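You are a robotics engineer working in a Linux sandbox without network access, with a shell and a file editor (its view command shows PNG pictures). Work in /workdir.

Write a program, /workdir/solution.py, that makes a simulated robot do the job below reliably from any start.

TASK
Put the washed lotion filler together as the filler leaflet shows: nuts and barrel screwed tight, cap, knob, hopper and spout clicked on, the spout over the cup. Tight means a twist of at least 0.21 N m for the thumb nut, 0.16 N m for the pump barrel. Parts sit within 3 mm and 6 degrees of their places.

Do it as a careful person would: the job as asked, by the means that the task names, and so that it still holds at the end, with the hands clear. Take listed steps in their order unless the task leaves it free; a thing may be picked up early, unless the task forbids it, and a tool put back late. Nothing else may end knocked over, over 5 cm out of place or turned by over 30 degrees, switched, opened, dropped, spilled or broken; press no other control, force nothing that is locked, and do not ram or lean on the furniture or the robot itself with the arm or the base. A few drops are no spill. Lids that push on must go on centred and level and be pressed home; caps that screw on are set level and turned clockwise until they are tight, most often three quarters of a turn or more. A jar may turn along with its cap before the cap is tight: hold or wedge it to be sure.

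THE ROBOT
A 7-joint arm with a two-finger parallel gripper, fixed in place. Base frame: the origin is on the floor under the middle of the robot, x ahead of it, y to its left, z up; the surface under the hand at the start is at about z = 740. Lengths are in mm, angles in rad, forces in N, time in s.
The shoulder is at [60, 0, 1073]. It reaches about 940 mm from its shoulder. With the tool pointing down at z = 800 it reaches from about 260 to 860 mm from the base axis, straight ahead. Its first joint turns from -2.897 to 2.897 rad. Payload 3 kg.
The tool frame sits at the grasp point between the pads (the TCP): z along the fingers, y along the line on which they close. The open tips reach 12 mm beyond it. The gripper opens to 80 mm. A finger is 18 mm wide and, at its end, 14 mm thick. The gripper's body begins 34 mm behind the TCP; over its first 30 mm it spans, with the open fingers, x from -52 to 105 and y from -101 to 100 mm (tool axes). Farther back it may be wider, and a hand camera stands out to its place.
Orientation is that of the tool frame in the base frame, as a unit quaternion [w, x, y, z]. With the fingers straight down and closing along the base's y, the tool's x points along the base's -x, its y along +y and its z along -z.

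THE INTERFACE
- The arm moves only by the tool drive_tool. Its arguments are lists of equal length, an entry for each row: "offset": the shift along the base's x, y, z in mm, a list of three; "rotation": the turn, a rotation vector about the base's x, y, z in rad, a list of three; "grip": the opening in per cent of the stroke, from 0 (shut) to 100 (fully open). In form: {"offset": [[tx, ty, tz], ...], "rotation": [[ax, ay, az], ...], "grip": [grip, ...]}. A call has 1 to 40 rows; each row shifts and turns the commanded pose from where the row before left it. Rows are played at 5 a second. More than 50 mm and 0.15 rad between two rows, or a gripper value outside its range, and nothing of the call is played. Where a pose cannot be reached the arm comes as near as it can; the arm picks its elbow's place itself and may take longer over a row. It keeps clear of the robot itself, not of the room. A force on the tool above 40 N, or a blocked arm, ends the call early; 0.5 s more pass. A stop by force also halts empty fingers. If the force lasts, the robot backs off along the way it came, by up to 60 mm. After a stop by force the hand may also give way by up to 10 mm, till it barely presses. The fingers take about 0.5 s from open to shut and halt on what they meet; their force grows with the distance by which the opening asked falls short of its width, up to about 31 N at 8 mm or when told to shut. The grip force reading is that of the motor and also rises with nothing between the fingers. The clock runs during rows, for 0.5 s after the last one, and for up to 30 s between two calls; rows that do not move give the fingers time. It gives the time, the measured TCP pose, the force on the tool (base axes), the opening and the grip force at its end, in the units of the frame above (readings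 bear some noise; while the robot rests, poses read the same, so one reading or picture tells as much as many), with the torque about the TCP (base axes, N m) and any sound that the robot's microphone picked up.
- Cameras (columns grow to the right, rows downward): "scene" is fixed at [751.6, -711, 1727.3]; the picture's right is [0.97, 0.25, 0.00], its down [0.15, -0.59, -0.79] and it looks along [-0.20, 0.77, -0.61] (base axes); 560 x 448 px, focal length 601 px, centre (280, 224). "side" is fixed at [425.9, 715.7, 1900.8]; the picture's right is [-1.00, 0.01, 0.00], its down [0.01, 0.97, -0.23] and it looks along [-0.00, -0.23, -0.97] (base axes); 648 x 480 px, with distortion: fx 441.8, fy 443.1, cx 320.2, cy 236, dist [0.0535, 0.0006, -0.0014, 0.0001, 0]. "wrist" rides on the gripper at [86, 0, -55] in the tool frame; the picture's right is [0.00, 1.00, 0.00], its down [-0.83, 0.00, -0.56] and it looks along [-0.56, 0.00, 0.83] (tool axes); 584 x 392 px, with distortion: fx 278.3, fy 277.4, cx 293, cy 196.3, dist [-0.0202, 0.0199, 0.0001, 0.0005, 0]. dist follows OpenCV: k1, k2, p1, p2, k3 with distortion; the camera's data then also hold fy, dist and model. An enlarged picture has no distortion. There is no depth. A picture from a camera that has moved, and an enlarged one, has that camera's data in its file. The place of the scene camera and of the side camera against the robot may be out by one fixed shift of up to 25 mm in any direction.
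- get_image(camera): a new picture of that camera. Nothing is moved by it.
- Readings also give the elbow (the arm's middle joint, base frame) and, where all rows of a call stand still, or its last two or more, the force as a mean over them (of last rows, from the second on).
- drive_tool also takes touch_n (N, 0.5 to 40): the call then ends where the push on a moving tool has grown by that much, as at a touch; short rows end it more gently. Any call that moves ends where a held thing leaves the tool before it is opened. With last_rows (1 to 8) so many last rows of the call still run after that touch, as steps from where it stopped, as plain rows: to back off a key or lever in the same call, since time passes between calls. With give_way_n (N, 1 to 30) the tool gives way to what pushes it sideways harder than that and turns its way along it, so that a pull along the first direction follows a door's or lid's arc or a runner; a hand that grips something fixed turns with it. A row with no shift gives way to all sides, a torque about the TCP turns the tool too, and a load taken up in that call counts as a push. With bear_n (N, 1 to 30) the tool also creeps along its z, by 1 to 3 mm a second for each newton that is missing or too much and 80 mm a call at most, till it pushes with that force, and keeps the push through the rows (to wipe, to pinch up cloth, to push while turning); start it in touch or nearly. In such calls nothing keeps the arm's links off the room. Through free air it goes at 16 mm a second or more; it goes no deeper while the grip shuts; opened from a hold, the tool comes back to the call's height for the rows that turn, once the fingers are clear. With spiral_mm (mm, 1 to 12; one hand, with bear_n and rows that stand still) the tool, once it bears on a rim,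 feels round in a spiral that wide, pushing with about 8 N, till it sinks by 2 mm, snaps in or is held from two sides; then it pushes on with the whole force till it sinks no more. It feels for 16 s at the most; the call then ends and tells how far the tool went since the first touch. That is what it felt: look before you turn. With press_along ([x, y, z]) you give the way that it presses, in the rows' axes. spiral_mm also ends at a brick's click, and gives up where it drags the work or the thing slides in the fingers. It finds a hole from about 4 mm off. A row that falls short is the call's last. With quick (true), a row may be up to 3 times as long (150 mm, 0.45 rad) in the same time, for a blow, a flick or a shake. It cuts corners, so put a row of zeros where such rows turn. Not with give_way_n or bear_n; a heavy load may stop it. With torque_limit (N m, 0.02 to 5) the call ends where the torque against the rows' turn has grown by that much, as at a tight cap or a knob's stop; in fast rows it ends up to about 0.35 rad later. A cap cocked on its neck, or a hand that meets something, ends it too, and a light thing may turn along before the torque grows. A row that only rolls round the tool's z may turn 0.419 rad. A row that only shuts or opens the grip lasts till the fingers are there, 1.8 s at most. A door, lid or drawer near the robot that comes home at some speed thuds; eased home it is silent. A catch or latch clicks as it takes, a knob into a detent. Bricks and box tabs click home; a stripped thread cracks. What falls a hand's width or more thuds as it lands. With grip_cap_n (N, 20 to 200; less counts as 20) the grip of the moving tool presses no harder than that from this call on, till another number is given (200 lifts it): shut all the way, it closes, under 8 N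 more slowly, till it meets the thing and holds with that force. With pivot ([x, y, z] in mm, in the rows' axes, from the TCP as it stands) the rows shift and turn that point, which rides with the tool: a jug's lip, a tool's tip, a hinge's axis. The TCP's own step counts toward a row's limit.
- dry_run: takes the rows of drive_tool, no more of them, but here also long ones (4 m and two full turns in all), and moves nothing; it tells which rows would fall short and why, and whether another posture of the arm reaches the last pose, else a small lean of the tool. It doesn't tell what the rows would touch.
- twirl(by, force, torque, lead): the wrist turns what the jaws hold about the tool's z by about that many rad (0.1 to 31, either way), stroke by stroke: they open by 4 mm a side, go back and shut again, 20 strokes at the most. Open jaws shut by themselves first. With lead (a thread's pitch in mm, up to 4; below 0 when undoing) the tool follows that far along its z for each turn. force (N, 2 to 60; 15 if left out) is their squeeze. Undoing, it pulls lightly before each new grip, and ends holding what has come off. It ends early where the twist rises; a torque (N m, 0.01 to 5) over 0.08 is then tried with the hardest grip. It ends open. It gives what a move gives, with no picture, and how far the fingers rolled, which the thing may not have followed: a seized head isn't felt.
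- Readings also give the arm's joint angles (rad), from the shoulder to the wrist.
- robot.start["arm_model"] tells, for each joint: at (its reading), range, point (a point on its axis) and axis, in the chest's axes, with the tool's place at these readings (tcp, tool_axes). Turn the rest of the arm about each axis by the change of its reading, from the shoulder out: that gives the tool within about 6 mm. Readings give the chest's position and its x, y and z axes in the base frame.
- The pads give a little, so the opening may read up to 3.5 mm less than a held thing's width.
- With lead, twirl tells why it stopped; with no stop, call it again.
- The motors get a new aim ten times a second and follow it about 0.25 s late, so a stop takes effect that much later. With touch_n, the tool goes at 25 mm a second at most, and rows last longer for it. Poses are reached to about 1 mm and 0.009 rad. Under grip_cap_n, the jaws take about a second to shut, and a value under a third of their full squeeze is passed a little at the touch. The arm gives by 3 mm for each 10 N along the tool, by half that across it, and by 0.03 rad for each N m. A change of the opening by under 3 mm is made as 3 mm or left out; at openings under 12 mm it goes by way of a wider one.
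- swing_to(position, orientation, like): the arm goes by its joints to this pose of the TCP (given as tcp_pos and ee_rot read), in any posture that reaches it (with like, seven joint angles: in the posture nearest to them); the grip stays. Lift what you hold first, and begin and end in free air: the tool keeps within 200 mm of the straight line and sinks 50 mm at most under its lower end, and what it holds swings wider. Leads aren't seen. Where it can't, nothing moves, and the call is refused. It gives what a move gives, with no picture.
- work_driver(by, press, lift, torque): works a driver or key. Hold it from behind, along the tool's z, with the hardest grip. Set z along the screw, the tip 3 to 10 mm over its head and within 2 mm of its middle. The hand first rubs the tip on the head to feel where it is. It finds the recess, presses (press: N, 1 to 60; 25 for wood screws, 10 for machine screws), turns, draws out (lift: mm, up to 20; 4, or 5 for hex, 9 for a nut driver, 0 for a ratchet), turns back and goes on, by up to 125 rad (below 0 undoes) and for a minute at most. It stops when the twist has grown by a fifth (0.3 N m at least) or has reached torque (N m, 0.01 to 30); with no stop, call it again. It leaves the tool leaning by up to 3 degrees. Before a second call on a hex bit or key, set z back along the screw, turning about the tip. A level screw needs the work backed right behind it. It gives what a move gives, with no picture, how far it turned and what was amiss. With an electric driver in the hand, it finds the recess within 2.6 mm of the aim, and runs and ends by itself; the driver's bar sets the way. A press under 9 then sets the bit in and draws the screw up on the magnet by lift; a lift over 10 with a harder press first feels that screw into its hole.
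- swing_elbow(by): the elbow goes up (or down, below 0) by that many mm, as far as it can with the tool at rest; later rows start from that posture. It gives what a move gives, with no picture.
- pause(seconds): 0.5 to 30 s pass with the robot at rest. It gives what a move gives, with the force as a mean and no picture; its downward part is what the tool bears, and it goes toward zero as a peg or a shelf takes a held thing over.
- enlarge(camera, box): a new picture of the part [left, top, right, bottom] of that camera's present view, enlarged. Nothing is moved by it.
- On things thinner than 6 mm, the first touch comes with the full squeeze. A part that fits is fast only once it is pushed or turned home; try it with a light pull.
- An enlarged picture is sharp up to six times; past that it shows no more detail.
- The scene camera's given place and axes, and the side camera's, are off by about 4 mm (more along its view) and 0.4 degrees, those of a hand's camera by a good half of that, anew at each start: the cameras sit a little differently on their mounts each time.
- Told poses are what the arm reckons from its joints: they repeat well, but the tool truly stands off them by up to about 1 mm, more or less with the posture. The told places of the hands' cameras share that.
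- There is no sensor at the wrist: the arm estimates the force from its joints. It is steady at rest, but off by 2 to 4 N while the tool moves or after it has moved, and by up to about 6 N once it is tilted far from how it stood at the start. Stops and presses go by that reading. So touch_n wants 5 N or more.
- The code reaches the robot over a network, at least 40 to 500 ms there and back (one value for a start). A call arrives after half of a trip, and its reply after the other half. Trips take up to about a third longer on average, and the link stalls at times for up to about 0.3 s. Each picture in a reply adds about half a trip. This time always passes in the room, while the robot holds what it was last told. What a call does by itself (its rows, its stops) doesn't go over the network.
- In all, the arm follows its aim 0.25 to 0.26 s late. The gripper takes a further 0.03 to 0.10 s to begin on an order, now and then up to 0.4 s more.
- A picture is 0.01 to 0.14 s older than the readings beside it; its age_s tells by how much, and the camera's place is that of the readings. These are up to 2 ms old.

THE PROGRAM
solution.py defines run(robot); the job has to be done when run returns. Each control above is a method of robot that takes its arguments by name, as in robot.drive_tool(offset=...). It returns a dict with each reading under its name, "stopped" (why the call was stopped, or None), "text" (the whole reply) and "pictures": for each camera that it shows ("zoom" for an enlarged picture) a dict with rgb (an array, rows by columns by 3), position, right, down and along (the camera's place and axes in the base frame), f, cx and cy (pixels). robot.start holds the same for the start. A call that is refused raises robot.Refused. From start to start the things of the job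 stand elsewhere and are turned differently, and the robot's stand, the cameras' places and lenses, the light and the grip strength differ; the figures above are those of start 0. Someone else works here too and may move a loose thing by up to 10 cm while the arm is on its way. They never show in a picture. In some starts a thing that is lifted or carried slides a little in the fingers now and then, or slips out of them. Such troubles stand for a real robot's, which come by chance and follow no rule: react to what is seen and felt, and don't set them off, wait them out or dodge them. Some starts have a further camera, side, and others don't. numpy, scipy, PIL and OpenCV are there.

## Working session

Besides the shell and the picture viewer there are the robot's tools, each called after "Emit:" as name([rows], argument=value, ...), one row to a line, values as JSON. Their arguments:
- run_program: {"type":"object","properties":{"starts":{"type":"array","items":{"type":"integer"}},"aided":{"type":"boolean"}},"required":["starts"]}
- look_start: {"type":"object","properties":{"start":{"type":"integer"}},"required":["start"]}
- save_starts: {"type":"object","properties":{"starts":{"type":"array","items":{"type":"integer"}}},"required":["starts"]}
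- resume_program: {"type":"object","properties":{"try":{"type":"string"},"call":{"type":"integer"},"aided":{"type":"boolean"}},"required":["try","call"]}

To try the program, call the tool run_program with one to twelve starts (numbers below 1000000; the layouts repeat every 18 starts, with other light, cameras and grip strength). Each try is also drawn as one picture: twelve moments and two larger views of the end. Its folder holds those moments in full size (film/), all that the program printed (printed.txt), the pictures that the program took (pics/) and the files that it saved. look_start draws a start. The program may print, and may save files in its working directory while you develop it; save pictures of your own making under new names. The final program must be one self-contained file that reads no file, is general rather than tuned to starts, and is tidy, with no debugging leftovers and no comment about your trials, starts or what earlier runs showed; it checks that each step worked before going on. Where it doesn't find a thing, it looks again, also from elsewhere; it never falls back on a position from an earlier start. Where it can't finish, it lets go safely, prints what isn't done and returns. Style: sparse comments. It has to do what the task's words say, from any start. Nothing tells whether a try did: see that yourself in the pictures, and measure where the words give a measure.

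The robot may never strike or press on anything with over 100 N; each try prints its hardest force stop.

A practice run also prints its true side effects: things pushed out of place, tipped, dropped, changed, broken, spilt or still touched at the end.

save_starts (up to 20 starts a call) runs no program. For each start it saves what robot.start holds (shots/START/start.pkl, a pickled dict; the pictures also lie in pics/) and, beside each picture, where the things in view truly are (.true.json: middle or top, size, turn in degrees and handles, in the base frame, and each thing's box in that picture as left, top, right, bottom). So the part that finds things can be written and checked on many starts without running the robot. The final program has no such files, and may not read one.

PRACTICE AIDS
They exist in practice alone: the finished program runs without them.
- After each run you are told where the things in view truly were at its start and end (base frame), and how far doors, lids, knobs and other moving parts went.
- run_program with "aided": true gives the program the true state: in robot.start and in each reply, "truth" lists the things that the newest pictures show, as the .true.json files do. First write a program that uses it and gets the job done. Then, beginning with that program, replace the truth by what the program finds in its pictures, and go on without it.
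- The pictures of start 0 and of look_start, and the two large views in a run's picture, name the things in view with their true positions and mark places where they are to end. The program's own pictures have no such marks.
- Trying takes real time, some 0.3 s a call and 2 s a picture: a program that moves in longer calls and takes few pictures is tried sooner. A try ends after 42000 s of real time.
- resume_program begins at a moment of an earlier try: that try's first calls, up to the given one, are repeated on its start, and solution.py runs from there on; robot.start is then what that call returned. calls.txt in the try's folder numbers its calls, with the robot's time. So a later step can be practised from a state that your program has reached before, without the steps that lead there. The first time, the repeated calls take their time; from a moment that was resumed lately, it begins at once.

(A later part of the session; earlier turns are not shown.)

```bash
cd /workdir && ls && ls src dev runs && wc -l src/* dev/*.py
```

```text
dev
mont.py
pics
runs
shots
solution.py
src
start0
tab.py
dev:
build.py
c2.py
collect.py
dims.py
dv.py
handfit.py
harness.py
layouts.py
lib1.py
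lib2.py
mounts.pkl
p.sh
sheet.py
x0.py
x1.py
x2.py
x3.py
x4.py

runs:
001_start0
003_start1
004_start0
005_start0
006_start0
006_start12
006_start5
007_start0
008_start0
009_start0
010_start0
011_start0
012_start0
013_start0
014_start0
015_start0
016_start0
017_start0
018_start0
019_start0
020_start0
021_start0
022_start19
022_start27
023_start18
023_start20
023_start21
023_start23
023_start24
023_start26
023_start30
023_start31
023_start33
023_start35

src:
00_head.py
10_shape.py
20_parts.py
30_fit.py
40_arm.py
50_scene.py
60_hands.py
   90 src/00_head.py
  113 src/10_shape.py
   98 src/20_parts.py
  173 src/30_fit.py
  192 src/40_arm.py
  128 src/50_scene.py
   79 src/60_hands.py
   16 dev/build.py
   32 dev/c2.py
   46 dev/collect.py
   93 dev/dims.py
   41 dev/dv.py
   22 dev/handfit.py
   61 dev/harness.py
   16 dev/layouts.py
   40 dev/lib1.py
   34 dev/lib2.py
    2 dev/sheet.py
   28 dev/x0.py
   70 dev/x1.py
   17 dev/x2.py
   53 dev/x3.py
   91 dev/x4.py
 1535 total
```

```bash
cd /workdir && cat src/00_head.py src/10_shape.py src/20_parts.py
```

```text
"""Assemble the hand lotion filler in the order of its leaflet.

Every part is found by fitting its known shape to pictures of the wrist camera, gripped where
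a model of the hand and arm has room, measured again in the fingers, and set down by feel.
"""
import itertools

import cv2
import numpy as np
from scipy.spatial.transform import Rotation

TABLE = 740.0
TRAY = TABLE + 5.0
EX, EY, EZ = np.eye(3)


class Failed(Exception):
    """A step did not work out."""


# ---------------------------------------------------------------- geometry

def unit(v):
    v = np.asarray(v, float)
    return v / np.maximum(np.linalg.norm(v, axis=-1, keepdims=True), 1e-12)


def rot(v):
    return Rotation.from_rotvec(np.asarray(v, float)).as_matrix()


def rotvec(R):
    return Rotation.from_matrix(R).as_rotvec()


def pose(p=(0, 0, 0), R=np.eye(3)):
    T = np.eye(4)
    T[:3, :3], T[:3, 3] = R, p
    return T


def inv(T):
    return pose(-T[:3, :3].T @ T[:3, 3], T[:3, :3].T)


def apply(T, points):
    return np.asarray(points, float) @ T[:3, :3].T + T[:3, 3]


def shifted(T, d):
    return pose(T[:3, 3] + d, T[:3, :3])


def turned(T, w, about=None):
    """T turned by the rotation vector w about a point (its own origin by default)."""
    c = T[:3, 3] if about is None else np.asarray(about, float)
    R = rot(w)
    return pose(c + R @ (T[:3, 3] - c), R @ T[:3, :3])


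def heading(angle):
    return np.array([np.cos(angle), np.sin(angle), 0.0])


def bearing(v):
    return float(np.arctan2(v[1], v[0]))


def wrap(angle):
    return (angle + np.pi) % (2 * np.pi) - np.pi


def angle_between(a, b):
    return float(np.arctan2(np.linalg.norm(np.cross(a, b)), np.dot(a, b)))


def swing(a, b):
    """The shortest rotation vector that takes direction a to direction b."""
    return unit(np.cross(a, b)) * angle_between(a, b)


def across(axis):
    u = unit(np.cross(axis, EX if abs(axis[0]) < 0.9 else EY))
    return u, np.cross(axis, u)


def fingers_down(yaw, lean=0.0):
    """Tool axes with the camera looking towards yaw; lean > 0 swings the fingertips that way."""
    return rot(EZ * yaw) @ rot(-EY * lean) @ np.diag([-1.0, 1.0, -1.0])

# ---------------------------------------------------------------- shapes

SIDES = 20


class Shape:
    """A part as convex solids (for hiding and clearance) and as edges (for fitting)."""

    def __init__(self):
        self.faces = np.zeros((0, SIDES + 2, 4))
        self.skin = np.zeros((0, 3))
        self.edges = np.zeros((0, 7))
        self.limbs = []

    def _solid(self, normals, through, skin):
        planes = np.c_[normals, -np.sum(normals * through, axis=1)]
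        self.faces = np.concatenate([self.faces, np.resize(planes, (1, SIDES + 2, 4))])
        self.skin = np.concatenate([self.skin, skin])
        return self

    def line(self, a, b, weight=1.0, step=3.0):
        a, b = np.asarray(a, float), np.asarray(b, float)
        n = int(np.clip(np.linalg.norm(b - a) / step + 0.37, 3, 36))
        t = (np.arange(n)[:, None] + 0.5) / n
        rows = np.c_[a + t * (b - a), np.tile(unit(b - a), (n, 1)), np.full(n, weight)]
        self.edges = np.concatenate([self.edges, rows])
        return self

    def ring(self, centre, r, axis=EZ, weight=1.0):
        u, v = across(axis)
        n = 20 if r < 6.7 else 32 if r < 13.3 else 48
        t = np.arange(n)[:, None] * 2 * np.pi / n
        rows = np.c_[centre + r * (np.cos(t) * u + np.sin(t) * v), np.cos(t) * v - np.sin(t) * u, np.full(n, weight)]
        self.edges = np.concatenate([self.edges, rows])
        return self

    def outline(self, corners, weight=1.0):
        for a, b in zip(corners, corners[1:] + corners[:1]):
            self.line(a, b, weight)
        return self

    def cone(self, a, b, ra, rb, weight=1.0):
        a, b = np.asarray(a, float), np.asarray(b, float)
        axis, length = unit(b - a), np.linalg.norm(b - a)
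        u, v = across(axis)
        t = np.arange(SIDES)[:, None] * 2 * np.pi / SIDES
        out = np.cos(t) * u + np.sin(t) * v
        normals = np.vstack([unit(out * length + axis * (ra - rb)), -axis, axis])
        through = np.vstack([a + out * ra * np.cos(np.pi / SIDES), a, b])
        skin = [a + s * (b - a) + out[::1 if ra + rb > 16 else 4] * (ra + s * (rb - ra))
                for s in np.linspace(0, 1, int(length / 7) + 2)]
        if weight and length > 2.2:
            self.limbs.append((a, b, ra, rb, weight))
        return self._solid(normals, through, np.vstack(skin + [a, b]))

    def box(self, low, high, T=np.eye(4), weight=0.0):
        low, high = np.asarray(low, float), np.asarray(high, float)
        axes = [np.linspace(a, b, int((b - a) / 8) + 2) for a, b in zip(low, high)]
        grid = np.stack(np.meshgrid(*axes, indexing="ij"), -1).reshape(-1, 3)
        grid = grid[np.any((grid == low) | (grid == high), axis=1)]
        if weight:
            corners = [(low[0], low[1]), (high[0], low[1]), (high[0], high[1]), (low[0], high[1])]
            self.outline([(x, y, high[2]) for x, y in corners], weight)
            self.outline([(x, y, low[2]) for x, y in corners], weight * 0.3)
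            if high[2] - low[2] > 12:
                for x, y in corners:
                    self.line((x, y, low[2]), (x, y, high[2]), weight)
        normals = np.vstack([-np.eye(3), np.eye(3)]) @ T[:3, :3].T
        return self._solid(normals, apply(T, [low] * 3 + [high] * 3), apply(T, grid))

    def lathe(self, profile, at=(0, 0), limbs=1.0):
        """A body of revolution from rows of (radius, height, weight of the ring there)."""
        for (r0, z0, _), (r1, z1, _) in zip(profile, profile[1:]):
            if z1 > z0:
                self.cone((*at, z0), (*at, z1), r0, r1, limbs)
        for r, z, weight in profile:
            if weight:
                self.ring(np.array([*at, z]), r, weight=weight)
        return self

    def contour(self, eye):
        """Edge points, tangents and weights, with the outlines of round sides seen from eye."""
        sides = Shape()
        for a, b, ra, rb, weight in self.limbs:
            axis, length = unit(b - a), np.linalg.norm(b - a)
            h = (eye - a) @ axis
            out = eye - a - h * axis
            c = (ra + (rb - ra) * h / length) / max(np.linalg.norm(out), 1e-6)
            if abs(c) < 0.98:
                out = unit(out)
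                side = np.sqrt(1 - c * c) * np.cross(axis, out)
                for d in (c * out + side, c * out - side):
                    sides.line(a + ra * d, b + rb * d, weight, step=2.0)
        return np.concatenate([self.edges, sides.edges])

    def hides(self, points, eye, grow=-0.25):
        """Which of the points cannot be seen from eye."""
        hidden = np.zeros(len(points), bool)
        for planes in self.faces:
            at = points @ planes[:, :3].T + planes[:, 3] - grow
            end = planes[:, :3] @ eye + planes[:, 3] - grow
            t = at / np.where(at == end, 1e-9, at - end)
            enter = np.where(at > 0, np.where(end > 0, 2.0, t), 0.0).max(axis=1)
            leave = np.where((at <= 0) & (end > 0), t, 1.0).min(axis=1)
            hidden |= enter < leave
        return hidden

    def distance(self, points):
        """A lower bound on each point's distance from the shape, below zero inside it."""
        flat = self.faces.reshape(-1, 4).astype(np.float32)
        d = flat[:, :3] @ np.asarray(points, np.float32).T + flat[:, 3:]
        return d.reshape(len(self.faces), SIDES + 2, -1).max(axis=1).min(axis=0)

# ---------------------------------------------------------------- the parts (mm; origin under the middle, z up)

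STUD_X, PORT_X, ROW_Y = 100.0, 55.0, 40.0
RING = np.array([55.0, -35.0])
PLATE = 11.0


def base_shape():
    s = Shape().box([-125, -75, 0], [125, 75, 9.4])
    s.outline([(-124.4, -74.4, 9.7), (124.4, -74.4, 9.7), (124.4, 74.4, 9.7), (-124.4, 74.4, 9.7)], 0.4)
    s.outline([(-100, -60, 11.1), (0, -60, 11.1), (0, -30, 11.1), (-100, -30, 11.1)])
    for x in (-STUD_X, STUD_X):
        s.lathe([(4, 10, 0), (4, 73.5, 0.3), (2.75, 75, 0.6)], (x, ROW_Y))
    return s.ring(np.array([*RING, 14.0]), 27.5, weight=0.2).ring(np.array([*RING, 14.0]), 30, weight=0.2)


def strip_shape(height, holes):
    s = Shape().box([-115, -25, 0], [115, 25, height], weight=1.0)
    for x, r in holes:
        for side in {x, -x}:
            s.ring(np.array([side, 0, height]), r)
    return s


def cover_shape():
    s = strip_shape(10.4, [(STUD_X, 4.6)])
    for x, r, top in ((-PORT_X, 12, 22.5), (0, 14.1, 22.5), (PORT_X, 8, 26.5)):
        s.lathe([(r, 10.4, 0.5), (r, top - 1.2, 0.3), (r - 1, top, 0.3), (3.7, top, 1)], (x, 0))
    return s


def barrel_shape():
    s = Shape().lathe([(18.7, 0, 1), (18.7, 16, 0), (19, 16, 1), (19, 94.3, 0.7), (15.7, 95, 0.3), (14.4, 93.8, 0.5)])
    for z in range(28, 79, 10):
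        s.ring(EZ * z, 19.05, weight=0.4)
    return s.ring(np.zeros(3), 15.2, weight=0.5)


def spout_shape():
    s = Shape().lathe([(12, 0, 1), (12, 30.1, 1), (4.8, 34.6, 0.3)]).ring(np.zeros(3), 8.6, weight=0.4)
    quarter = np.linspace(0, np.pi / 2, 4)
    path = [(0, 0, 34.6)] + [(0, 12.5 * (np.cos(t) - 1), 49.6 + 12.5 * np.sin(t)) for t in quarter]
    path += [(0, -62.5 - 12.5 * np.sin(t), 49.6 + 12.5 * np.cos(t)) for t in quarter] + [(0, -75, 36)]
    for a, b in zip(path, path[1:]):
        s.cone(a, b, 4.5, 4.5)
    return s.ring(np.array([0, -75, 36.0]), 4.5)


def lathe(*profile):
    return Shape().lathe(profile)


SHAPES = {
    "base": base_shape(),
    "block": strip_shape(28, [(STUD_X, 4.7), (PORT_X, 12), (0, 6.9)]),
    "valve": lathe((10.3, 0, 0), (11.3, 2, 0.6), (11.3, 7, 1), (6, 9, 1), (6, 28, 0.6), (5.1, 29, 0.6)),
    "gasket": strip_shape(4.1, [(STUD_X, 4.6), (PORT_X, 7.9), (0, 7.9)]),
    "cover": cover_shape(),
    "nut": lathe((10, 0, 0), (10, 5, 0), (14.7, 5.3, 0.3), (14.7, 16, 0.3), (14.25, 17, 0.8), (4.4, 17, 1.5)),
    "barrel": barrel_shape(),
    "piston": lathe((14, 0, 0.3), (14, 18.7, 1), (5, 18.7, 0.3), (5, 133.8, 0.5), (3.8, 135, 1)),
    "cap": lathe((22.5, 0, 1), (22.5, 17, 0.6), (21.6, 18, 0.6), (5.75, 18, 1.5)),
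    "collar": lathe((12, 0, 1), (12, 16.1, 1), (6.35, 16.1, 1)),
    "knob": lathe((10, 0, 0.2), (10, 11.4, 0), (16, 11.4, 1), (16, 23.4, 1), (13.25, 27, 1)),
    "cup": lathe((25.5, 0, 1), (25.9, 22, 1), (23.8, 22, 1)),
    "spout": spout_shape(),
    "hopper": lathe((16, 0, 1), (16, 16, 1), (29, 42, 0), (29, 110, 1), (27.8, 110, 1)),
    "lid": lathe((27, 0, 0), (27, 7, 0), (29.5, 7, 0.5), (29.5, 10.3, 1), (9, 14, 0.6), (9, 29, 0.6), (8, 30, 0.6)),
    "peg": lathe((7.5, 0, 0.7), (7.5, 13, 0.6), (6.5, 14, 0.6)),
}

# The hand in tool axes: low corner, high corner, pitch about the box's middle.
HAND = [((-21, -102, -52), (21, 102, -35), 0), ((-25, -103, -70), (25, 103, -52), 0),
        ((-29, -103, -88), (29, 103, -70), 0), ((-32, -103, -127), (32, 103, -88), 0),
        ((-44, -44, -165), (44, 44, -102), 0), ((-32, -105, -150), (32, 105, -100), 0),
        ((-53, -17, -89), (-25, 17, -46), 0), ((81, -13, -79), (107, 13, -53), -0.6),
        ((27, -6, -87), (93, 6, -75), -0.44)]
FINGER = [((-9, 0, -7), (9, 14.5, 10)), ((-10.5, 7, -13), (10.5, 19, -5)),
          ((-10.5, 10, -22), (10.5, 25, -13)), ((-10.5, 1, -40), (10.5, 27, -22))]


def finger_shape(opening):
    s = Shape()
    for side in (1, -1):
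        for low, high in FINGER:
            s.box(low, high, pose([0, side * opening / 2, 0], np.diag([side, side, 1.0])))
    return s


def pad_shape(opening):
    """The edges of the finger pads that the wrist camera sees."""
    s = Shape()
    for side in (1, -1):
        for a, b in (((8.5, 9.4, -5.8), (8.5, 9.4, 7.7)), ((8.5, 3, 8.7), (8.5, 12, 8.7)),
                     ((-8.5, 3, -6.8), (-8.5, 7, -6.8)), ((7.5, 8.05, -6.8), (-7.5, 8.05, -6.8))):
            s.line(*(np.array([x, side * (opening / 2 + y), z]) for x, y, z in (a, b)), step=0.7)
    return s
```

```bash
cd /workdir && cat src/30_fit.py src/40_arm.py
```

```text
# ---------------------------------------------------------------- fitting shapes to pictures

LINEAR = (((np.arange(256) + 14) / 269) ** 2.4).astype(np.float32)


class View:
    """One undistorted picture of the wrist camera, with the tool pose at which it was taken."""

    def __init__(self, picture, tool, mount, opening):
        self.rgb = np.ascontiguousarray(picture["rgb"])
        self.f = float(picture["f"])
        self.centre = np.array([picture["cx"], picture["cy"]], float) - 0.5
        self.size = np.array(self.rgb.shape[1::-1])
        self.tool, self.mount, self.opening = tool, mount, opening
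        self.light = cv2.GaussianBlur(LINEAR[self.rgb], (0, 0), 0.9)

    @property
    def camera(self):
        return self.tool @ self.mount

    def project(self, points):
        v = apply(inv(self.camera), points)
        return self.centre + self.f * v[..., :2] / np.maximum(v[..., 2:], 1e-3)

    def scale(self, point):
        """Pixels per millimetre at a point."""
        return self.f / max(apply(inv(self.camera), point)[2], 20.0)

    def inside(self, pixels, margin=2):
        return np.all((pixels > margin) & (pixels < self.size - 1 - margin), axis=-1)

    def rays(self, pixels):
        pixels = np.asarray(pixels, float)
        v = np.concatenate([(pixels - self.centre) / self.f, np.ones(pixels.shape[:-1] + (1,))], -1)
        return v @ self.camera[:3, :3].T

    def on_plane(self, pixels, z):
        eye, d = self.camera[:3, 3], self.rays(pixels)
        return eye + d * (z - eye[2]) / np.minimum(d[..., 2:], -1e-3)

    def hidden(self, points, others=(), fingers=True):
        eye = self.camera[:3, 3]
        hidden = ~self.inside(self.project(points))
        blockers = [(shape, T, 0.6) for shape, T in others]
        if fingers:
            blockers.append((finger_shape(round(self.opening)), self.tool, 0.8))
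        for shape, T, grow in blockers:
            back = inv(T)
            hidden |= shape.hides(apply(back, points), apply(back, eye), grow)
        return hidden


def sample(image, pixels):
    """Bilinear samples of an image at an array of pixel places."""
    flat = np.ascontiguousarray(pixels, np.float32).reshape(-1, 2)
    n = len(flat)
    if not n:
        return np.zeros(pixels.shape[:-1] + image.shape[2:], image.dtype)
    grid = np.resize(flat, (n // 512 + 1, 512, 2))
    out = cv2.remap(image, grid, None, cv2.INTER_LINEAR, borderMode=cv2.BORDER_REPLICATE)
    return out.reshape((-1,) + image.shape[2:])[:n].reshape(pixels.shape[:-1] + image.shape[2:])


class Trace:
    """The visible edge points of a shape in one view, and the picture's edges next to them."""

    def __init__(self, view, shape, T, others=(), fingers=True):
        self.view = view
        eye = apply(inv(T), view.camera[:3, 3])
        rows = shape.contour(eye)
        self.total = rows[~shape.hides(rows[:, :3], eye), 6].sum()
        self.index = np.flatnonzero(~shape.hides(rows[:, :3], eye)
                                    & ~view.hidden(apply(T, rows[:, :3]), others, fingers))
        rows = rows[self.index]
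        self.points, self.weight = rows[:, :3], rows[:, 6]
        self.pixels = view.project(apply(T, self.points))
        self.along = unit(view.project(apply(T, self.points + 0.1 * rows[:, 3:6])) - self.pixels)
        self.normal = self.along[:, ::-1] * [1, -1]
        self.scale = view.scale(apply(T, shape.edges[:, :3].mean(axis=0)))

    def profile(self, reach):
        """Slope of the light, and its contrast, along each normal from -reach to reach pixels."""
        s = np.arange(-reach - 1, reach + 2)[None, :, None, None]
        t = np.array([-2.0, 0.0, 2.0])[None, None, :, None]
        places = self.pixels[:, None, None] + s * self.normal[:, None, None] + t * self.along[:, None, None]
        light = sample(self.view.light, places).mean(axis=2)
        slope = (light[:, 2:] - light[:, :-2]) / 2
        level = light[:, 1:-1] * 0.7 + light[:, 1:-1].mean(axis=-1, keepdims=True) * 0.3 + 0.004
        return np.linalg.norm(slope, axis=-1), 56 * np.linalg.norm(slope / level ** 0.78, axis=-1)

    def search(self, reach):
        """Keep the three best edges within reach (pixels) of each point."""
        reach = int(np.ceil(reach)) + 1
        g, contrast = self.profile(reach)
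        left, mid, right = g[:, :-2], g[:, 1:-1], g[:, 2:]
        peak = np.where((mid > left) & (mid >= right) & (contrast[:, 1:-1] > 1.5), contrast[:, 1:-1], 0.0)
        fine = 0.5 * (left - right) / np.minimum(left - 2 * mid + right, -1e-9)
        place = np.arange(1 - reach, reach) + np.clip(fine, -0.5, 0.5)
        best = np.argsort(-peak, axis=1)[:, :3]
        strength = np.take_along_axis(peak, best, 1)
        self.found = np.take_along_axis(place, best, 1)
        self.trust = strength / (strength + 4) * np.sqrt(strength / np.maximum(strength[:, :1], 1e-6))

    def offsets(self, T, points=None):
        moved = self.view.project(apply(T, self.points if points is None else points))
        return np.sum((moved - self.pixels) * self.normal, axis=1)

    def match(self, offsets, width):
        """Each point's miss to its likeliest edge, and the weight of that match."""
        miss = self.found - offsets[:, None]
        likely = self.trust / (1 + (miss / width) ** 2) ** 2
        k = np.argmax(likely, axis=1)[:, None]
        return np.take_along_axis(miss, k, 1)[:, 0], np.take_along_axis(likely, k, 1)[:, 0] * self.weight


def settle(traces, offsets_at, slack, start, width, rounds=4):
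    """Robust Gauss-Newton on parameters x, each held to zero as tightly as its slack says."""
    x, slack = np.array(start, float), np.asarray(slack, float)
    free = np.flatnonzero(slack > 0)
    here = offsets_at(x)
    steps = np.minimum(slack, 1.0) * 1e-3
    slopes = [offsets_at(x + steps[k] * np.eye(len(x))[k]) for k in free]
    J = [np.stack([(s[i] - here[i]) / steps[k] for k, s in zip(free, slopes)], 1) for i in range(len(traces))]
    dx = np.zeros(len(free))
    for _ in range(rounds):
        H, g = np.diag(1 / slack[free] ** 2), -(x[free] + dx) / slack[free] ** 2
        for trace, at, j in zip(traces, here, J):
            miss, weight = trace.match(at + j @ dx, max(width * trace.scale, 0.8))
            weight = weight * 0.25 / (1 + (0.12 * trace.scale) ** 2)
            H, g = H + (j.T * weight) @ j, g + j.T @ (weight * miss)
        dx = dx + np.linalg.solve(H, g)
    x[free] += dx
    return x


class Fit:
    def __init__(self, T, score, seen):
        self.T, self.score, self.seen = T, score, seen


def nudge(T, x, centre, axes=np.eye(3)):
    return shifted(turned(T, axes @ x[3:6], centre), axes @ x[:3])


def judge(shape, T, views, others=(), tolerance=0.45):
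    """The share of the shape's visible edges that the pictures bear out, and how much is visible."""
    hit = count = total = 0.0
    for view in views:
        trace = Trace(view, shape, T, others)
        total += trace.total
        if len(trace.points):
            width = max(tolerance * trace.scale, 1.1)
            trace.search(2 * width)
            near = np.exp(-0.5 * (trace.found / width) ** 2) * np.minimum(trace.trust / 0.55, 1.0)
            hit += near.max(axis=1) @ trace.weight
            count += trace.weight.sum()
    return Fit(T, hit / max(count, 12.0), count / max(total, 1e-6))


def fit_shape(shape, T, views, slack, others=(), reach=(3.0, 1.5, 0.8, 0.5), axes=np.eye(3), centre=None):
    """Refine the pose T; slack says how far it may shift (mm) and turn (rad) along axes."""
    centre = apply(T, shape.edges[:, :3].mean(axis=0)) if centre is None else centre
    x = np.zeros(6)
    for r in reach:
        traces = [Trace(view, shape, nudge(T, x, centre, axes), others) for view in views]
        traces = [t for t in traces if len(t.points) > 5]
        if not traces:
            break
        for t in traces:
            t.search(max(1.3 * r * t.scale, 2.5))
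        x = settle(traces, lambda x: [t.offsets(nudge(T, x, centre, axes)) for t in traces], slack, x, 0.6 * r)
    return judge(shape, nudge(T, x, centre, axes), views, others)

# ---------------------------------------------------------------- the arm

FLIP = np.diag([-1.0, 1.0, -1.0])


def camera_pose(picture):
    axes = np.array([picture["right"], picture["down"], picture["along"]], float).T
    return pose(picture["position"], Rotation.from_matrix(axes).as_matrix())


class Chain:
    """The arm's kinematics, for many poses at once."""

    def __init__(self, start):
        model = start["arm_model"]
        chest = pose(start["chest position"], np.array(start["chest axes"], float).T)
        self.at, self.range = np.array(model["at"]), np.array(model["range"])
        self.point = apply(chest, model["point"])
        self.axis = unit(model["axis"]) @ chest[:3, :3].T
        self.tool = chest @ pose(model["tcp"], Rotation.from_matrix(np.array(model["tool_axes"]).T).as_matrix())

    def forward(self, q):
        """Tool poses, and a point and the direction of each joint's axis."""
        R, p = np.tile(np.eye(3), (len(q), 1, 1)), np.zeros((len(q), 3))
        points, axes = [], []
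        for k in range(7):
            points.append(R @ self.point[k] + p)
            axes.append(R @ self.axis[k])
            R = R @ rot((q[:, k:k + 1] - self.at[k]) * self.axis[k])
            p = points[-1] - R @ self.point[k]
        T = np.tile(np.eye(4), (len(q), 1, 1))
        T[:, :3, :3], T[:, :3, 3] = R, p
        return T @ self.tool, np.stack(points, 1), np.stack(axes, 1)

    def azimuth(self, T):
        return np.arctan2(T[..., 1, 3] - self.point[0, 1], T[..., 0, 3] - self.point[0, 0])

    def solve(self, goals):
        """Joint angles with the elbow up, and how far each posture is from its limits (< 0: no reach)."""
        azimuth = self.azimuth(goals)
        middle = self.range[6].mean()
        q = np.tile([0, 0.5, 0, 1.8, 0, 0.85, 0], (len(goals), 1))
        q[:, 0] = azimuth
        q[:, 6] = middle + wrap(azimuth - np.arctan2(-goals[:, 0, 1], goals[:, 1, 1]) - middle)
        low, high = self.range.T + [[0, 0, 0, 0.4, 0, 0, -1], [0, 0, 0, 0, 0, 0, 1]]
        for step in range(30):
            T, points, axes = self.forward(q)
            miss = np.c_[(goals[:, :3, 3] - T[:, :3, 3]) / 400, rotvec(goals[:, :3, :3] @ T[:, :3, :3].swapaxes(1, 2))]
            J = np.concatenate([np.cross(axes, T[:, None, :3, 3] - points) / 400, axes], 2).swapaxes(1, 2)
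            back = J.swapaxes(1, 2) @ np.linalg.inv(J @ J.swapaxes(1, 2) + (3e-3 if step < 20 else 2e-4) * np.eye(6))
            wish = np.zeros_like(q)
            if step < 20:
                wish[:, 2], wish[:, 4] = -0.3 * q[:, 2], -0.06 * q[:, 4]
            dq = wish + (back @ (miss - (J @ wish[..., None])[..., 0])[..., None])[..., 0]
            dq /= np.maximum(np.abs(dq).max(axis=1, keepdims=True) / 0.3, 1)
            q = np.clip(q + dq, low, high)
        room = np.minimum(q - self.range[:, 0], self.range[:, 1] - q)
        room[:, 3] = np.minimum(room[:, 3], q[:, 3] - 0.55)
        return q, np.where(np.linalg.norm(miss, axis=1) < 0.006, room.min(axis=1), -1.0)

    def links(self, q):
        """The wrist and forearm as capsules: two ends and a radius."""
        _, points, axes = self.forward(q)
        wrist, side, fore = points[:, 5], axes[:, 5], axes[:, 4]
        neck = points[:, 6] + axes[:, 6] * np.sum((wrist - points[:, 6]) * axes[:, 6], axis=1, keepdims=True)
        return [(wrist - 8 * side, wrist + 80 * side, 57), (wrist, neck, 54), (wrist, wrist - 384 * fore, 60),
                (wrist + 80 * side, wrist + 45 * side - 200 * fore, 50)]

    def angles(self, T, q):
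        """Yaw, pitch and roll of the tool, the yaw unwound as the wrist joint is."""
        a = Rotation.from_matrix(T[:3, :3] @ FLIP).as_euler("ZYX")
        near = self.azimuth(T) - q[6]
        a[0] = near + wrap(a[0] - near)
        return a


class Arm:
    def __init__(self, robot):
        self.robot, self.reading = robot, robot.start
        self.chain = Chain(robot.start)
        self.told = inv(pose(robot.start["tcp_pos"], self.chain.tool[:3, :3])) @ camera_pose(robot.start["pictures"]["wrist"])
        self.mount = self.told.copy()
        lens = robot.start["pictures"]["wrist"]
        self.focal, self.middle = float(lens["f"]), np.array([lens["cx"], lens["cy"]], float)
        self.frame = np.array(lens["rgb"].shape[1::-1], float)
        self.asked = float(self.reading["opening"])
        self.bias = np.zeros(3)
        self.aim = self.tool

    @property
    def tool(self):
        w, x, y, z = self.reading["ee_rot"]
        return pose(self.bias + self.reading["tcp_pos"], Rotation.from_quat([x, y, z, w]).as_matrix())

    @property
    def joints(self):
        return np.array(self.reading["joint angles"], float)

    @property
    def opening(self):
        return float(self.reading["opening"])

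    @property
    def force(self):
        return np.array(self.reading.get("mean force", self.reading["ft_force"]), float)

    def call(self, name, **arguments):
        try:
            self.reading = getattr(self.robot, name)(**arguments)
        except self.robot.Refused as why:
            raise Failed(f"the robot refused {name}: {why}")
        return self.reading["stopped"]

    def rows(self, shifts, turns=None, rest=0, **options):
        """Play rows of shifts and turns, then rest rows; tells why it stopped early, if it did."""
        shifts = np.reshape(np.asarray(shifts, float), (-1, 3))
        turns = np.zeros_like(shifts) if turns is None else np.asarray(turns, float)
        padded = [np.vstack([part, np.zeros((rest, 3))]) for part in (shifts, turns)]
        for k in range(0, len(padded[0]), 40):
            offset, rotation = (part[k:k + 40].tolist() for part in padded)
            stopped = self.call("drive_tool", offset=offset, rotation=rotation, grip=[self.asked / 0.8] * len(offset), **options)
            if stopped:
                break
        self.reckon(shifts, turns, stopped)
        return stopped

    def reckon(self, shifts, turns, stopped):
        """Keep track of the commanded pose, from which the tool strays by its dead band and its give."""
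        tool = self.tool
        if not stopped:
            for shift, turn in zip(shifts, turns):
                self.aim = shifted(turned(self.aim, turn), shift)
        elif "measured one" in stopped or turns.any():
            self.aim = tool
        else:
            way = unit(shifts.sum(axis=0))
            self.aim = shifted(self.aim, way * ((tool[:3, 3] - self.aim[:3, 3]) @ way))
        log('   lag', self.miss(self.aim)[0], self.miss(self.aim)[1] * 1000, 'after', shifts[-1:], turns[-1:] * 1000) if LAG else 0  #dev

    def follow(self, path, speed=200.0, rest=1, **options):
        """Move through tool poses, starting and ending gently."""
        poses = np.array([self.aim] + list(path))
        turn = rotvec(poses[1:, :3, :3] @ poses[:-1, :3, :3].swapaxes(1, 2))
        shift = np.diff(poses[:, :3, 3], axis=0)
        cost = np.maximum(np.linalg.norm(shift, axis=1) / (speed / 5), np.linalg.norm(turn, axis=1) / 0.13) + 1e-6
        total = np.r_[0, np.cumsum(cost)]
        pace = np.ones(int(np.ceil(total[-1])) + 1 if total[-1] > 0.3 else 1)
        pace[[0, -1]] = 0.5
        marks = np.r_[0, np.cumsum(pace)] / pace.sum() * total[-1]
        k = np.clip(np.searchsorted(total, marks) - 1, 0, len(cost) - 1)
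        share = ((marks - total[k]) / cost[k])[:, None]
        places, axes = poses[k, :3, 3] + share * shift[k], rot(share * turn[k]) @ poses[k, :3, :3]
        return self.rows(np.diff(places, axis=0), rotvec(axes[1:] @ axes[:-1].swapaxes(1, 2)), rest, **options)

    def miss(self, goal):
        tool = self.tool
        return goal[:3, 3] - tool[:3, 3], rotvec(goal[:3, :3] @ tool[:3, :3].T)

    def trim(self, goal, way=-EZ, idle=EZ):
        """Arrive along way and about the axis idle, so that the dead band leaves little error across them."""
        for _ in range(3):
            near = shifted(turned(goal, idle * 0.027), -way * 4)
            shift, turn = near[:3, 3] - self.aim[:3, 3], rotvec(near[:3, :3] @ self.aim[:3, :3].T)
            n = int(max(np.linalg.norm(shift) / 15, np.linalg.norm(turn) / 0.08)) + 1
            self.rows([shift / n] * n + [way * 2] * 2, [turn / n] * n + [idle * -0.0135] * 2, rest=1)
            shift, turn = self.miss(goal)
            shift, turn = shift - way * (shift @ way), turn - idle * (turn @ idle)
            log('  trim', shift, turn * 1000)  #dev
            if np.linalg.norm(shift) < 0.55 and np.linalg.norm(turn) < 0.005:
                break
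            self.aim = shifted(turned(self.aim, -0.5 * turn), -0.5 * shift)

    def grip(self, width):
        self.asked = float(np.clip(width, 0, 80))
        self.rows([], rest=2)

    def picture(self, points=None, box=None):
        """An enlarged wrist picture that holds the given points. Its camera data also true up the tool's place."""
        if box is None:
            v = apply(inv(self.tool @ self.mount), points)
            pixels = np.clip(self.middle + self.focal * v[:, :2] / np.maximum(v[:, 2:], 10), 0, self.frame)
            low, high = pixels.min(axis=0), pixels.max(axis=0)
            size = self.frame * np.clip(((high - low + 12) / self.frame).max(), 0.17, 1.0)
            low = np.clip((low + high - size) / 2, 0, self.frame - size)
            box = np.r_[low, low + size]
        picture = self.robot.enlarge(camera="wrist", box=[int(b) for b in box])["pictures"]["zoom"]
        view = View(picture, camera_pose(picture) @ inv(self.told), self.mount, self.opening)
        keep_view(view, picture)  #dev
        drift = view.tool[:3, 3] - self.tool[:3, 3]
        self.bias, self.aim = self.bias + drift, shifted(self.aim, drift)
        return view
```

```bash
cd /workdir && cat src/50_scene.py src/60_hands.py
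```

```text
# ---------------------------------------------------------------- room to move

def kind_of(name):
    return name.split()[0]


def shape_of(name):
    return SHAPES[kind_of(name)]


class Boxes:
    def __init__(self, rows):
        low, high = (np.array([row[k] for row in rows], float) for k in (0, 1))
        self.middle, self.half = (low + high) / 2, (high - low) / 2
        self.axes = rot([EY * (row[2] if len(row) > 2 else 0.0) for row in rows])
        signs = np.array(list(itertools.product((-1, 1), repeat=3)))
        self.corners = (self.middle[:, None] + (signs * self.half[:, None]) @ self.axes.swapaxes(1, 2)).reshape(-1, 3)

    def distance(self, points):
        if not len(points):
            return np.inf
        d = np.abs((points[None] - self.middle[:, None]) @ self.axes) - self.half[:, None]
        return float((np.linalg.norm(np.maximum(d, 0), axis=2) + np.minimum(d.max(axis=2), 0)).min())


HAND_BOXES, FINGER_BOXES = Boxes(HAND), Boxes(FINGER)
ROOMY = 25.0


class Scene:
    """Where the parts are, and how much room the robot has among them."""

    def __init__(self, chain):
        self.chain, self.places = chain, {}
        self.fence = np.zeros((0, 3))

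    def others(self, *skip):
        return [(shape_of(name), T) for name, T in self.places.items() if name not in skip]

    def cloud(self, names):
        return np.vstack([np.zeros((0, 3))] + [apply(self.places[n], shape_of(n).skin) for n in names if n in self.places])

    def fence_off(self):
        """Keep away from what stands behind the parts: low things first, tall ones farther back."""
        points = self.cloud(self.places)[:, :2]
        (_, _), size, angle = cv2.minAreaRect(points.astype(np.float32))
        along = heading(np.radians(angle) + (0 if size[0] > size[1] else np.pi / 2))
        out = np.cross(along, EZ)
        out *= np.sign(out[:2] @ points.mean(axis=0))
        edge = np.percentile(points @ out[:2], 99)
        section = [(70, 0), (70, 30), (70, 60), (70, 90), (100, 95), (130, 100), (160, 100)]
        section += [(160 + 0.35 * h, 100 + h) for h in range(25, 260, 25)]
        span = points @ along[:2]
        self.fence = np.array([along * s + out * (edge + d) + EZ * (TABLE + h)
                               for s in np.arange(span.min() - 200, span.max() + 200, 20) for d, h in section])

    def room(self, tools, opening, touch=(), load=None, joints=None):
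        """The least clearance at each tool pose. Fingers and load may touch the parts named in touch."""
        tools = np.reshape(tools, (-1, 4, 4))
        free = np.vstack([self.cloud(n for n in self.places if n not in touch), self.fence])
        points = np.vstack([free, self.cloud(touch)])
        gap = EY * opening / 2
        tips = np.vstack([FINGER_BOXES.corners + gap, (FINGER_BOXES.corners + gap) * [1, -1, 1]])
        links = [] if joints is None else self.chain.links(joints)
        result = np.zeros(len(tools))
        for k, tool in enumerate(tools):
            local = apply(inv(tool), points)
            near = np.all(np.abs(local - [27, 0, -90]) < np.array([85, 105, 75]) + ROOMY, axis=1)
            room = min(ROOMY, HAND_BOXES.distance(local[near]), apply(tool, HAND_BOXES.corners)[:, 2].min() - TRAY - 3)
            side = local[:len(free)]
            side = side[np.all(np.abs(side - [0, 0, -15]) < [20, opening / 2 + 37, 35], axis=1)]
            side[:, 1] = np.abs(side[:, 1])
            room = min(room, 3 * FINGER_BOXES.distance(side - gap), 12 * (apply(tool, tips)[:, 2].min() - TABLE))
            for a, b, radius in links:
                a, b = a[k], b[k]
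                low = min(a[2], b[2]) - radius - 8
                high = points[points[:, 2] > low - ROOMY]
                t = np.clip((high - a) @ (b - a) / max((b - a) @ (b - a), 1e-6), 0, 1)[:, None]
                room = min(room, low - TRAY, np.linalg.norm(high - a - t * (b - a), axis=1).min(initial=999) - radius - 8)
            if load is not None:
                shape, T = load[0], tool @ load[1]
                inner = apply(inv(T), free)
                inner = inner[np.all((inner > shape.skin.min(axis=0) - ROOMY) & (inner < shape.skin.max(axis=0) + ROOMY), axis=1)]
                room = min(room, shape.distance(inner).min() if len(inner) else ROOMY)
            result[k] = room
        return result

    def visible(self, points, eye, skip=(), extra=()):
        """The share of the points that an eye sees past the other parts."""
        hidden = np.zeros(len(points), bool)
        centre = points.mean(axis=0)
        for shape, T in self.others(*skip) + list(extra):
            if np.linalg.norm(T[:2, 3] - centre[:2]) < 260:
                hidden |= shape.hides(apply(inv(T), points), apply(inv(T), eye))
        return 1 - hidden.mean()

    def route(self, start, joints, goal, opening, touch=(), load=None):
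        """The lowest way up, across and down that has room, and the room it has."""
        chain = self.chain
        first, last = chain.angles(start, joints), chain.angles(goal, chain.solve(goal[None])[0][0])
        a, b = start[:3, 3], goal[:3, 3]
        steps = int(max(np.linalg.norm((b - a)[:2]) / 25, np.abs(last - first).max() / 0.14)) + 2
        t = np.linspace(0, 1, steps)[:, None]
        way = np.tile(np.eye(4), (steps, 1, 1))
        way[:, :3, :3] = Rotation.from_euler("ZYX", first + t * (last - first)).as_matrix() @ FLIP
        wanted = min(16.0, self.room([start, goal], opening, touch, load).min() - 1.5)
        hang = [] if load is None else apply(load[1], load[0].skin)
        best = (-np.inf, None)
        for height in [None, *np.arange(max(a[2], b[2]), 1130, 30.0)]:
            for pull in (0, 50, 110):
                way[:, :3, 3] = a + t * (b - a)
                if height is not None:
                    way[:, 2, 3] = height
                way[:, :3, 3] -= pull * np.sin(np.pi * t) ** 0.6 * unit(way[:, :3, 3] * [1, 1, 0])
                q, reach = chain.solve(way)
                reached = reach[1:-1].min(initial=1) > -0.06
                if reached:
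                    break
            room = self.room(way, opening, touch, load, q).min() - (0 if reached else 20)
            if len(hang):
                lowest = (way[:, 2, :3] @ hang.T).min(axis=1) + way[:, 2, 3]
                if lowest.min() < min(lowest[0], lowest[-1], TRAY + 22) - 1:
                    room = min(room, 0)
            if room > best[0] + 1:
                best = (room, list(way.copy()) + [goal])
            if room >= wanted:
                break
        return best[1], best[0]
# ---------------------------------------------------------------- handling

STRIPS = ("block", "gasket", "cover")
# Width between the pads, and height of the grasp point over the part's bottom.
HOLDS = {"block": (50, 22), "valve": (12, 29), "gasket": (50, 9), "cover": (50, 11), "nut": (29.4, 14),
         "barrel": (38, 86), "piston": (10, 128), "cap": (45, 14), "collar": (24, 14), "knob": (32, 21),
         "cup": (52, 19), "spout": (24, 17), "hopper": (58, 102), "lid": (18, 28)}
SPINS = np.arange(24) * np.pi / 12


def backed(tool, distance):
    return shifted(tool, -distance * tool[:3, 2])


class Worker:
    def __init__(self, robot):
        self.arm = Arm(robot)
        self.scene = Scene(self.arm.chain)
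        self.held, self.grip = None, None

    @property
    def load(self):
        return (shape_of(self.held), self.grip) if self.held else None

    def travel(self, goal, touch=()):
        arm = self.arm
        path, room = self.scene.route(arm.tool, arm.joints, goal, arm.opening, touch, self.load)
        stopped = arm.follow(path)
        log('travel', goal[:3, 3], 'top', round(path[len(path) // 2][2, 3]), 'room', round(room, 1), 'miss', np.linalg.norm(arm.miss(goal), axis=1) * [1, 100], 'q', arm.joints, arm.chain.solve(goal[None])[0][0])  #dev
        if stopped:
            raise Failed(f"the arm stopped on its way: {stopped}")

    def rate(self, tools, opening, touch, rises=(), backs=(), load=None, watch=None):
        """Merit of each tool pose, with the poses above and behind it that lead there; below 0 it won't do."""
        chain, scene = self.arm.chain, self.scene
        ways = np.array([[t] + [shifted(t, EZ * d) for d in rises] + [backed(t, d) for d in backs] for t in tools])
        joints, reach = chain.solve(ways.reshape(-1, 4, 4))
        joints, reach = joints.reshape(len(ways), -1, 7), reach.reshape(len(ways), -1).min(axis=1)
        merit = np.full(len(ways), -10.0)
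        for k in np.flatnonzero(reach > 0):
            room = scene.room(ways[k], opening, touch, load, joints[k]).min()
            merit[k] = room - 3
            if room > 3:
                share = 1.0 if watch is None else scene.visible(watch, (ways[k, -1] @ self.arm.mount)[:3, 3], touch)
                ease = 1 - 0.03 * abs(joints[k, 0, 6] - self.arm.joints[6])
                merit[k] = min(room / 16, 1) * min(0.3 + reach[k] * 2, 1) * (0.3 + 0.7 * share) * ease
        return merit

    def refit(self, name, views, slack, reach=(3.0, 1.5, 0.8, 0.5)):
        others = self.scene.others(name) + ([(self.load[0], views[0].tool @ self.grip)] if self.held else [])
        fit = fit_shape(shape_of(name), self.scene.places[name], views, slack, others, reach)
        log('  fit', name, show(fit.T), 'moved', fit.T[:3, 3] - self.scene.places[name][:3, 3], f'score {fit.score:.2f} seen {fit.seen:.2f}'); record('fit', name, fit.T, views)  #dev
        self.scene.places[name] = fit.T
        return fit

    def picture(self, *names, margin=8):
        points = [self.scene.cloud(names)]
        if self.held in names:
            points.append(apply(self.arm.tool @ self.grip, self.load[0].skin))
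        points = np.vstack(points)
        return self.arm.picture(np.vstack([points + margin * d for d in np.vstack([np.eye(3), -np.eye(3)])]))

    def weigh_up(self, view):
        """Measure how the held part sits in the fingers."""
        shape, tool = shape_of(self.held), view.tool
        slack = (3, 1.0, 0.5, 0.01, 0.04, 0.01)
        fit = fit_shape(shape, tool @ self.grip, [view], slack, (), axes=tool[:3, :3], centre=tool[:3, 3])
        grip = inv(tool) @ fit.T
        change = grip @ inv(self.grip)
        log('  in hand', self.held, change[:3, 3], rotvec(change[:3, :3]) * 100, f'score {fit.score:.2f} seen {fit.seen:.2f}'); record('hand', self.held, fit.T, [view])  #dev
        self.grip = grip
        return fit

    def lower(self, distance, touch=7.0, way=-EZ, step=5.0):
        """Go straight on until something is touched; tells how far it got."""
        start = self.arm.tool[:3, 3]
        n = int(np.ceil(distance / step))
        self.arm.rows([way * distance / n] * n, touch_n=touch)
        return (self.arm.tool[:3, 3] - start) @ way
```

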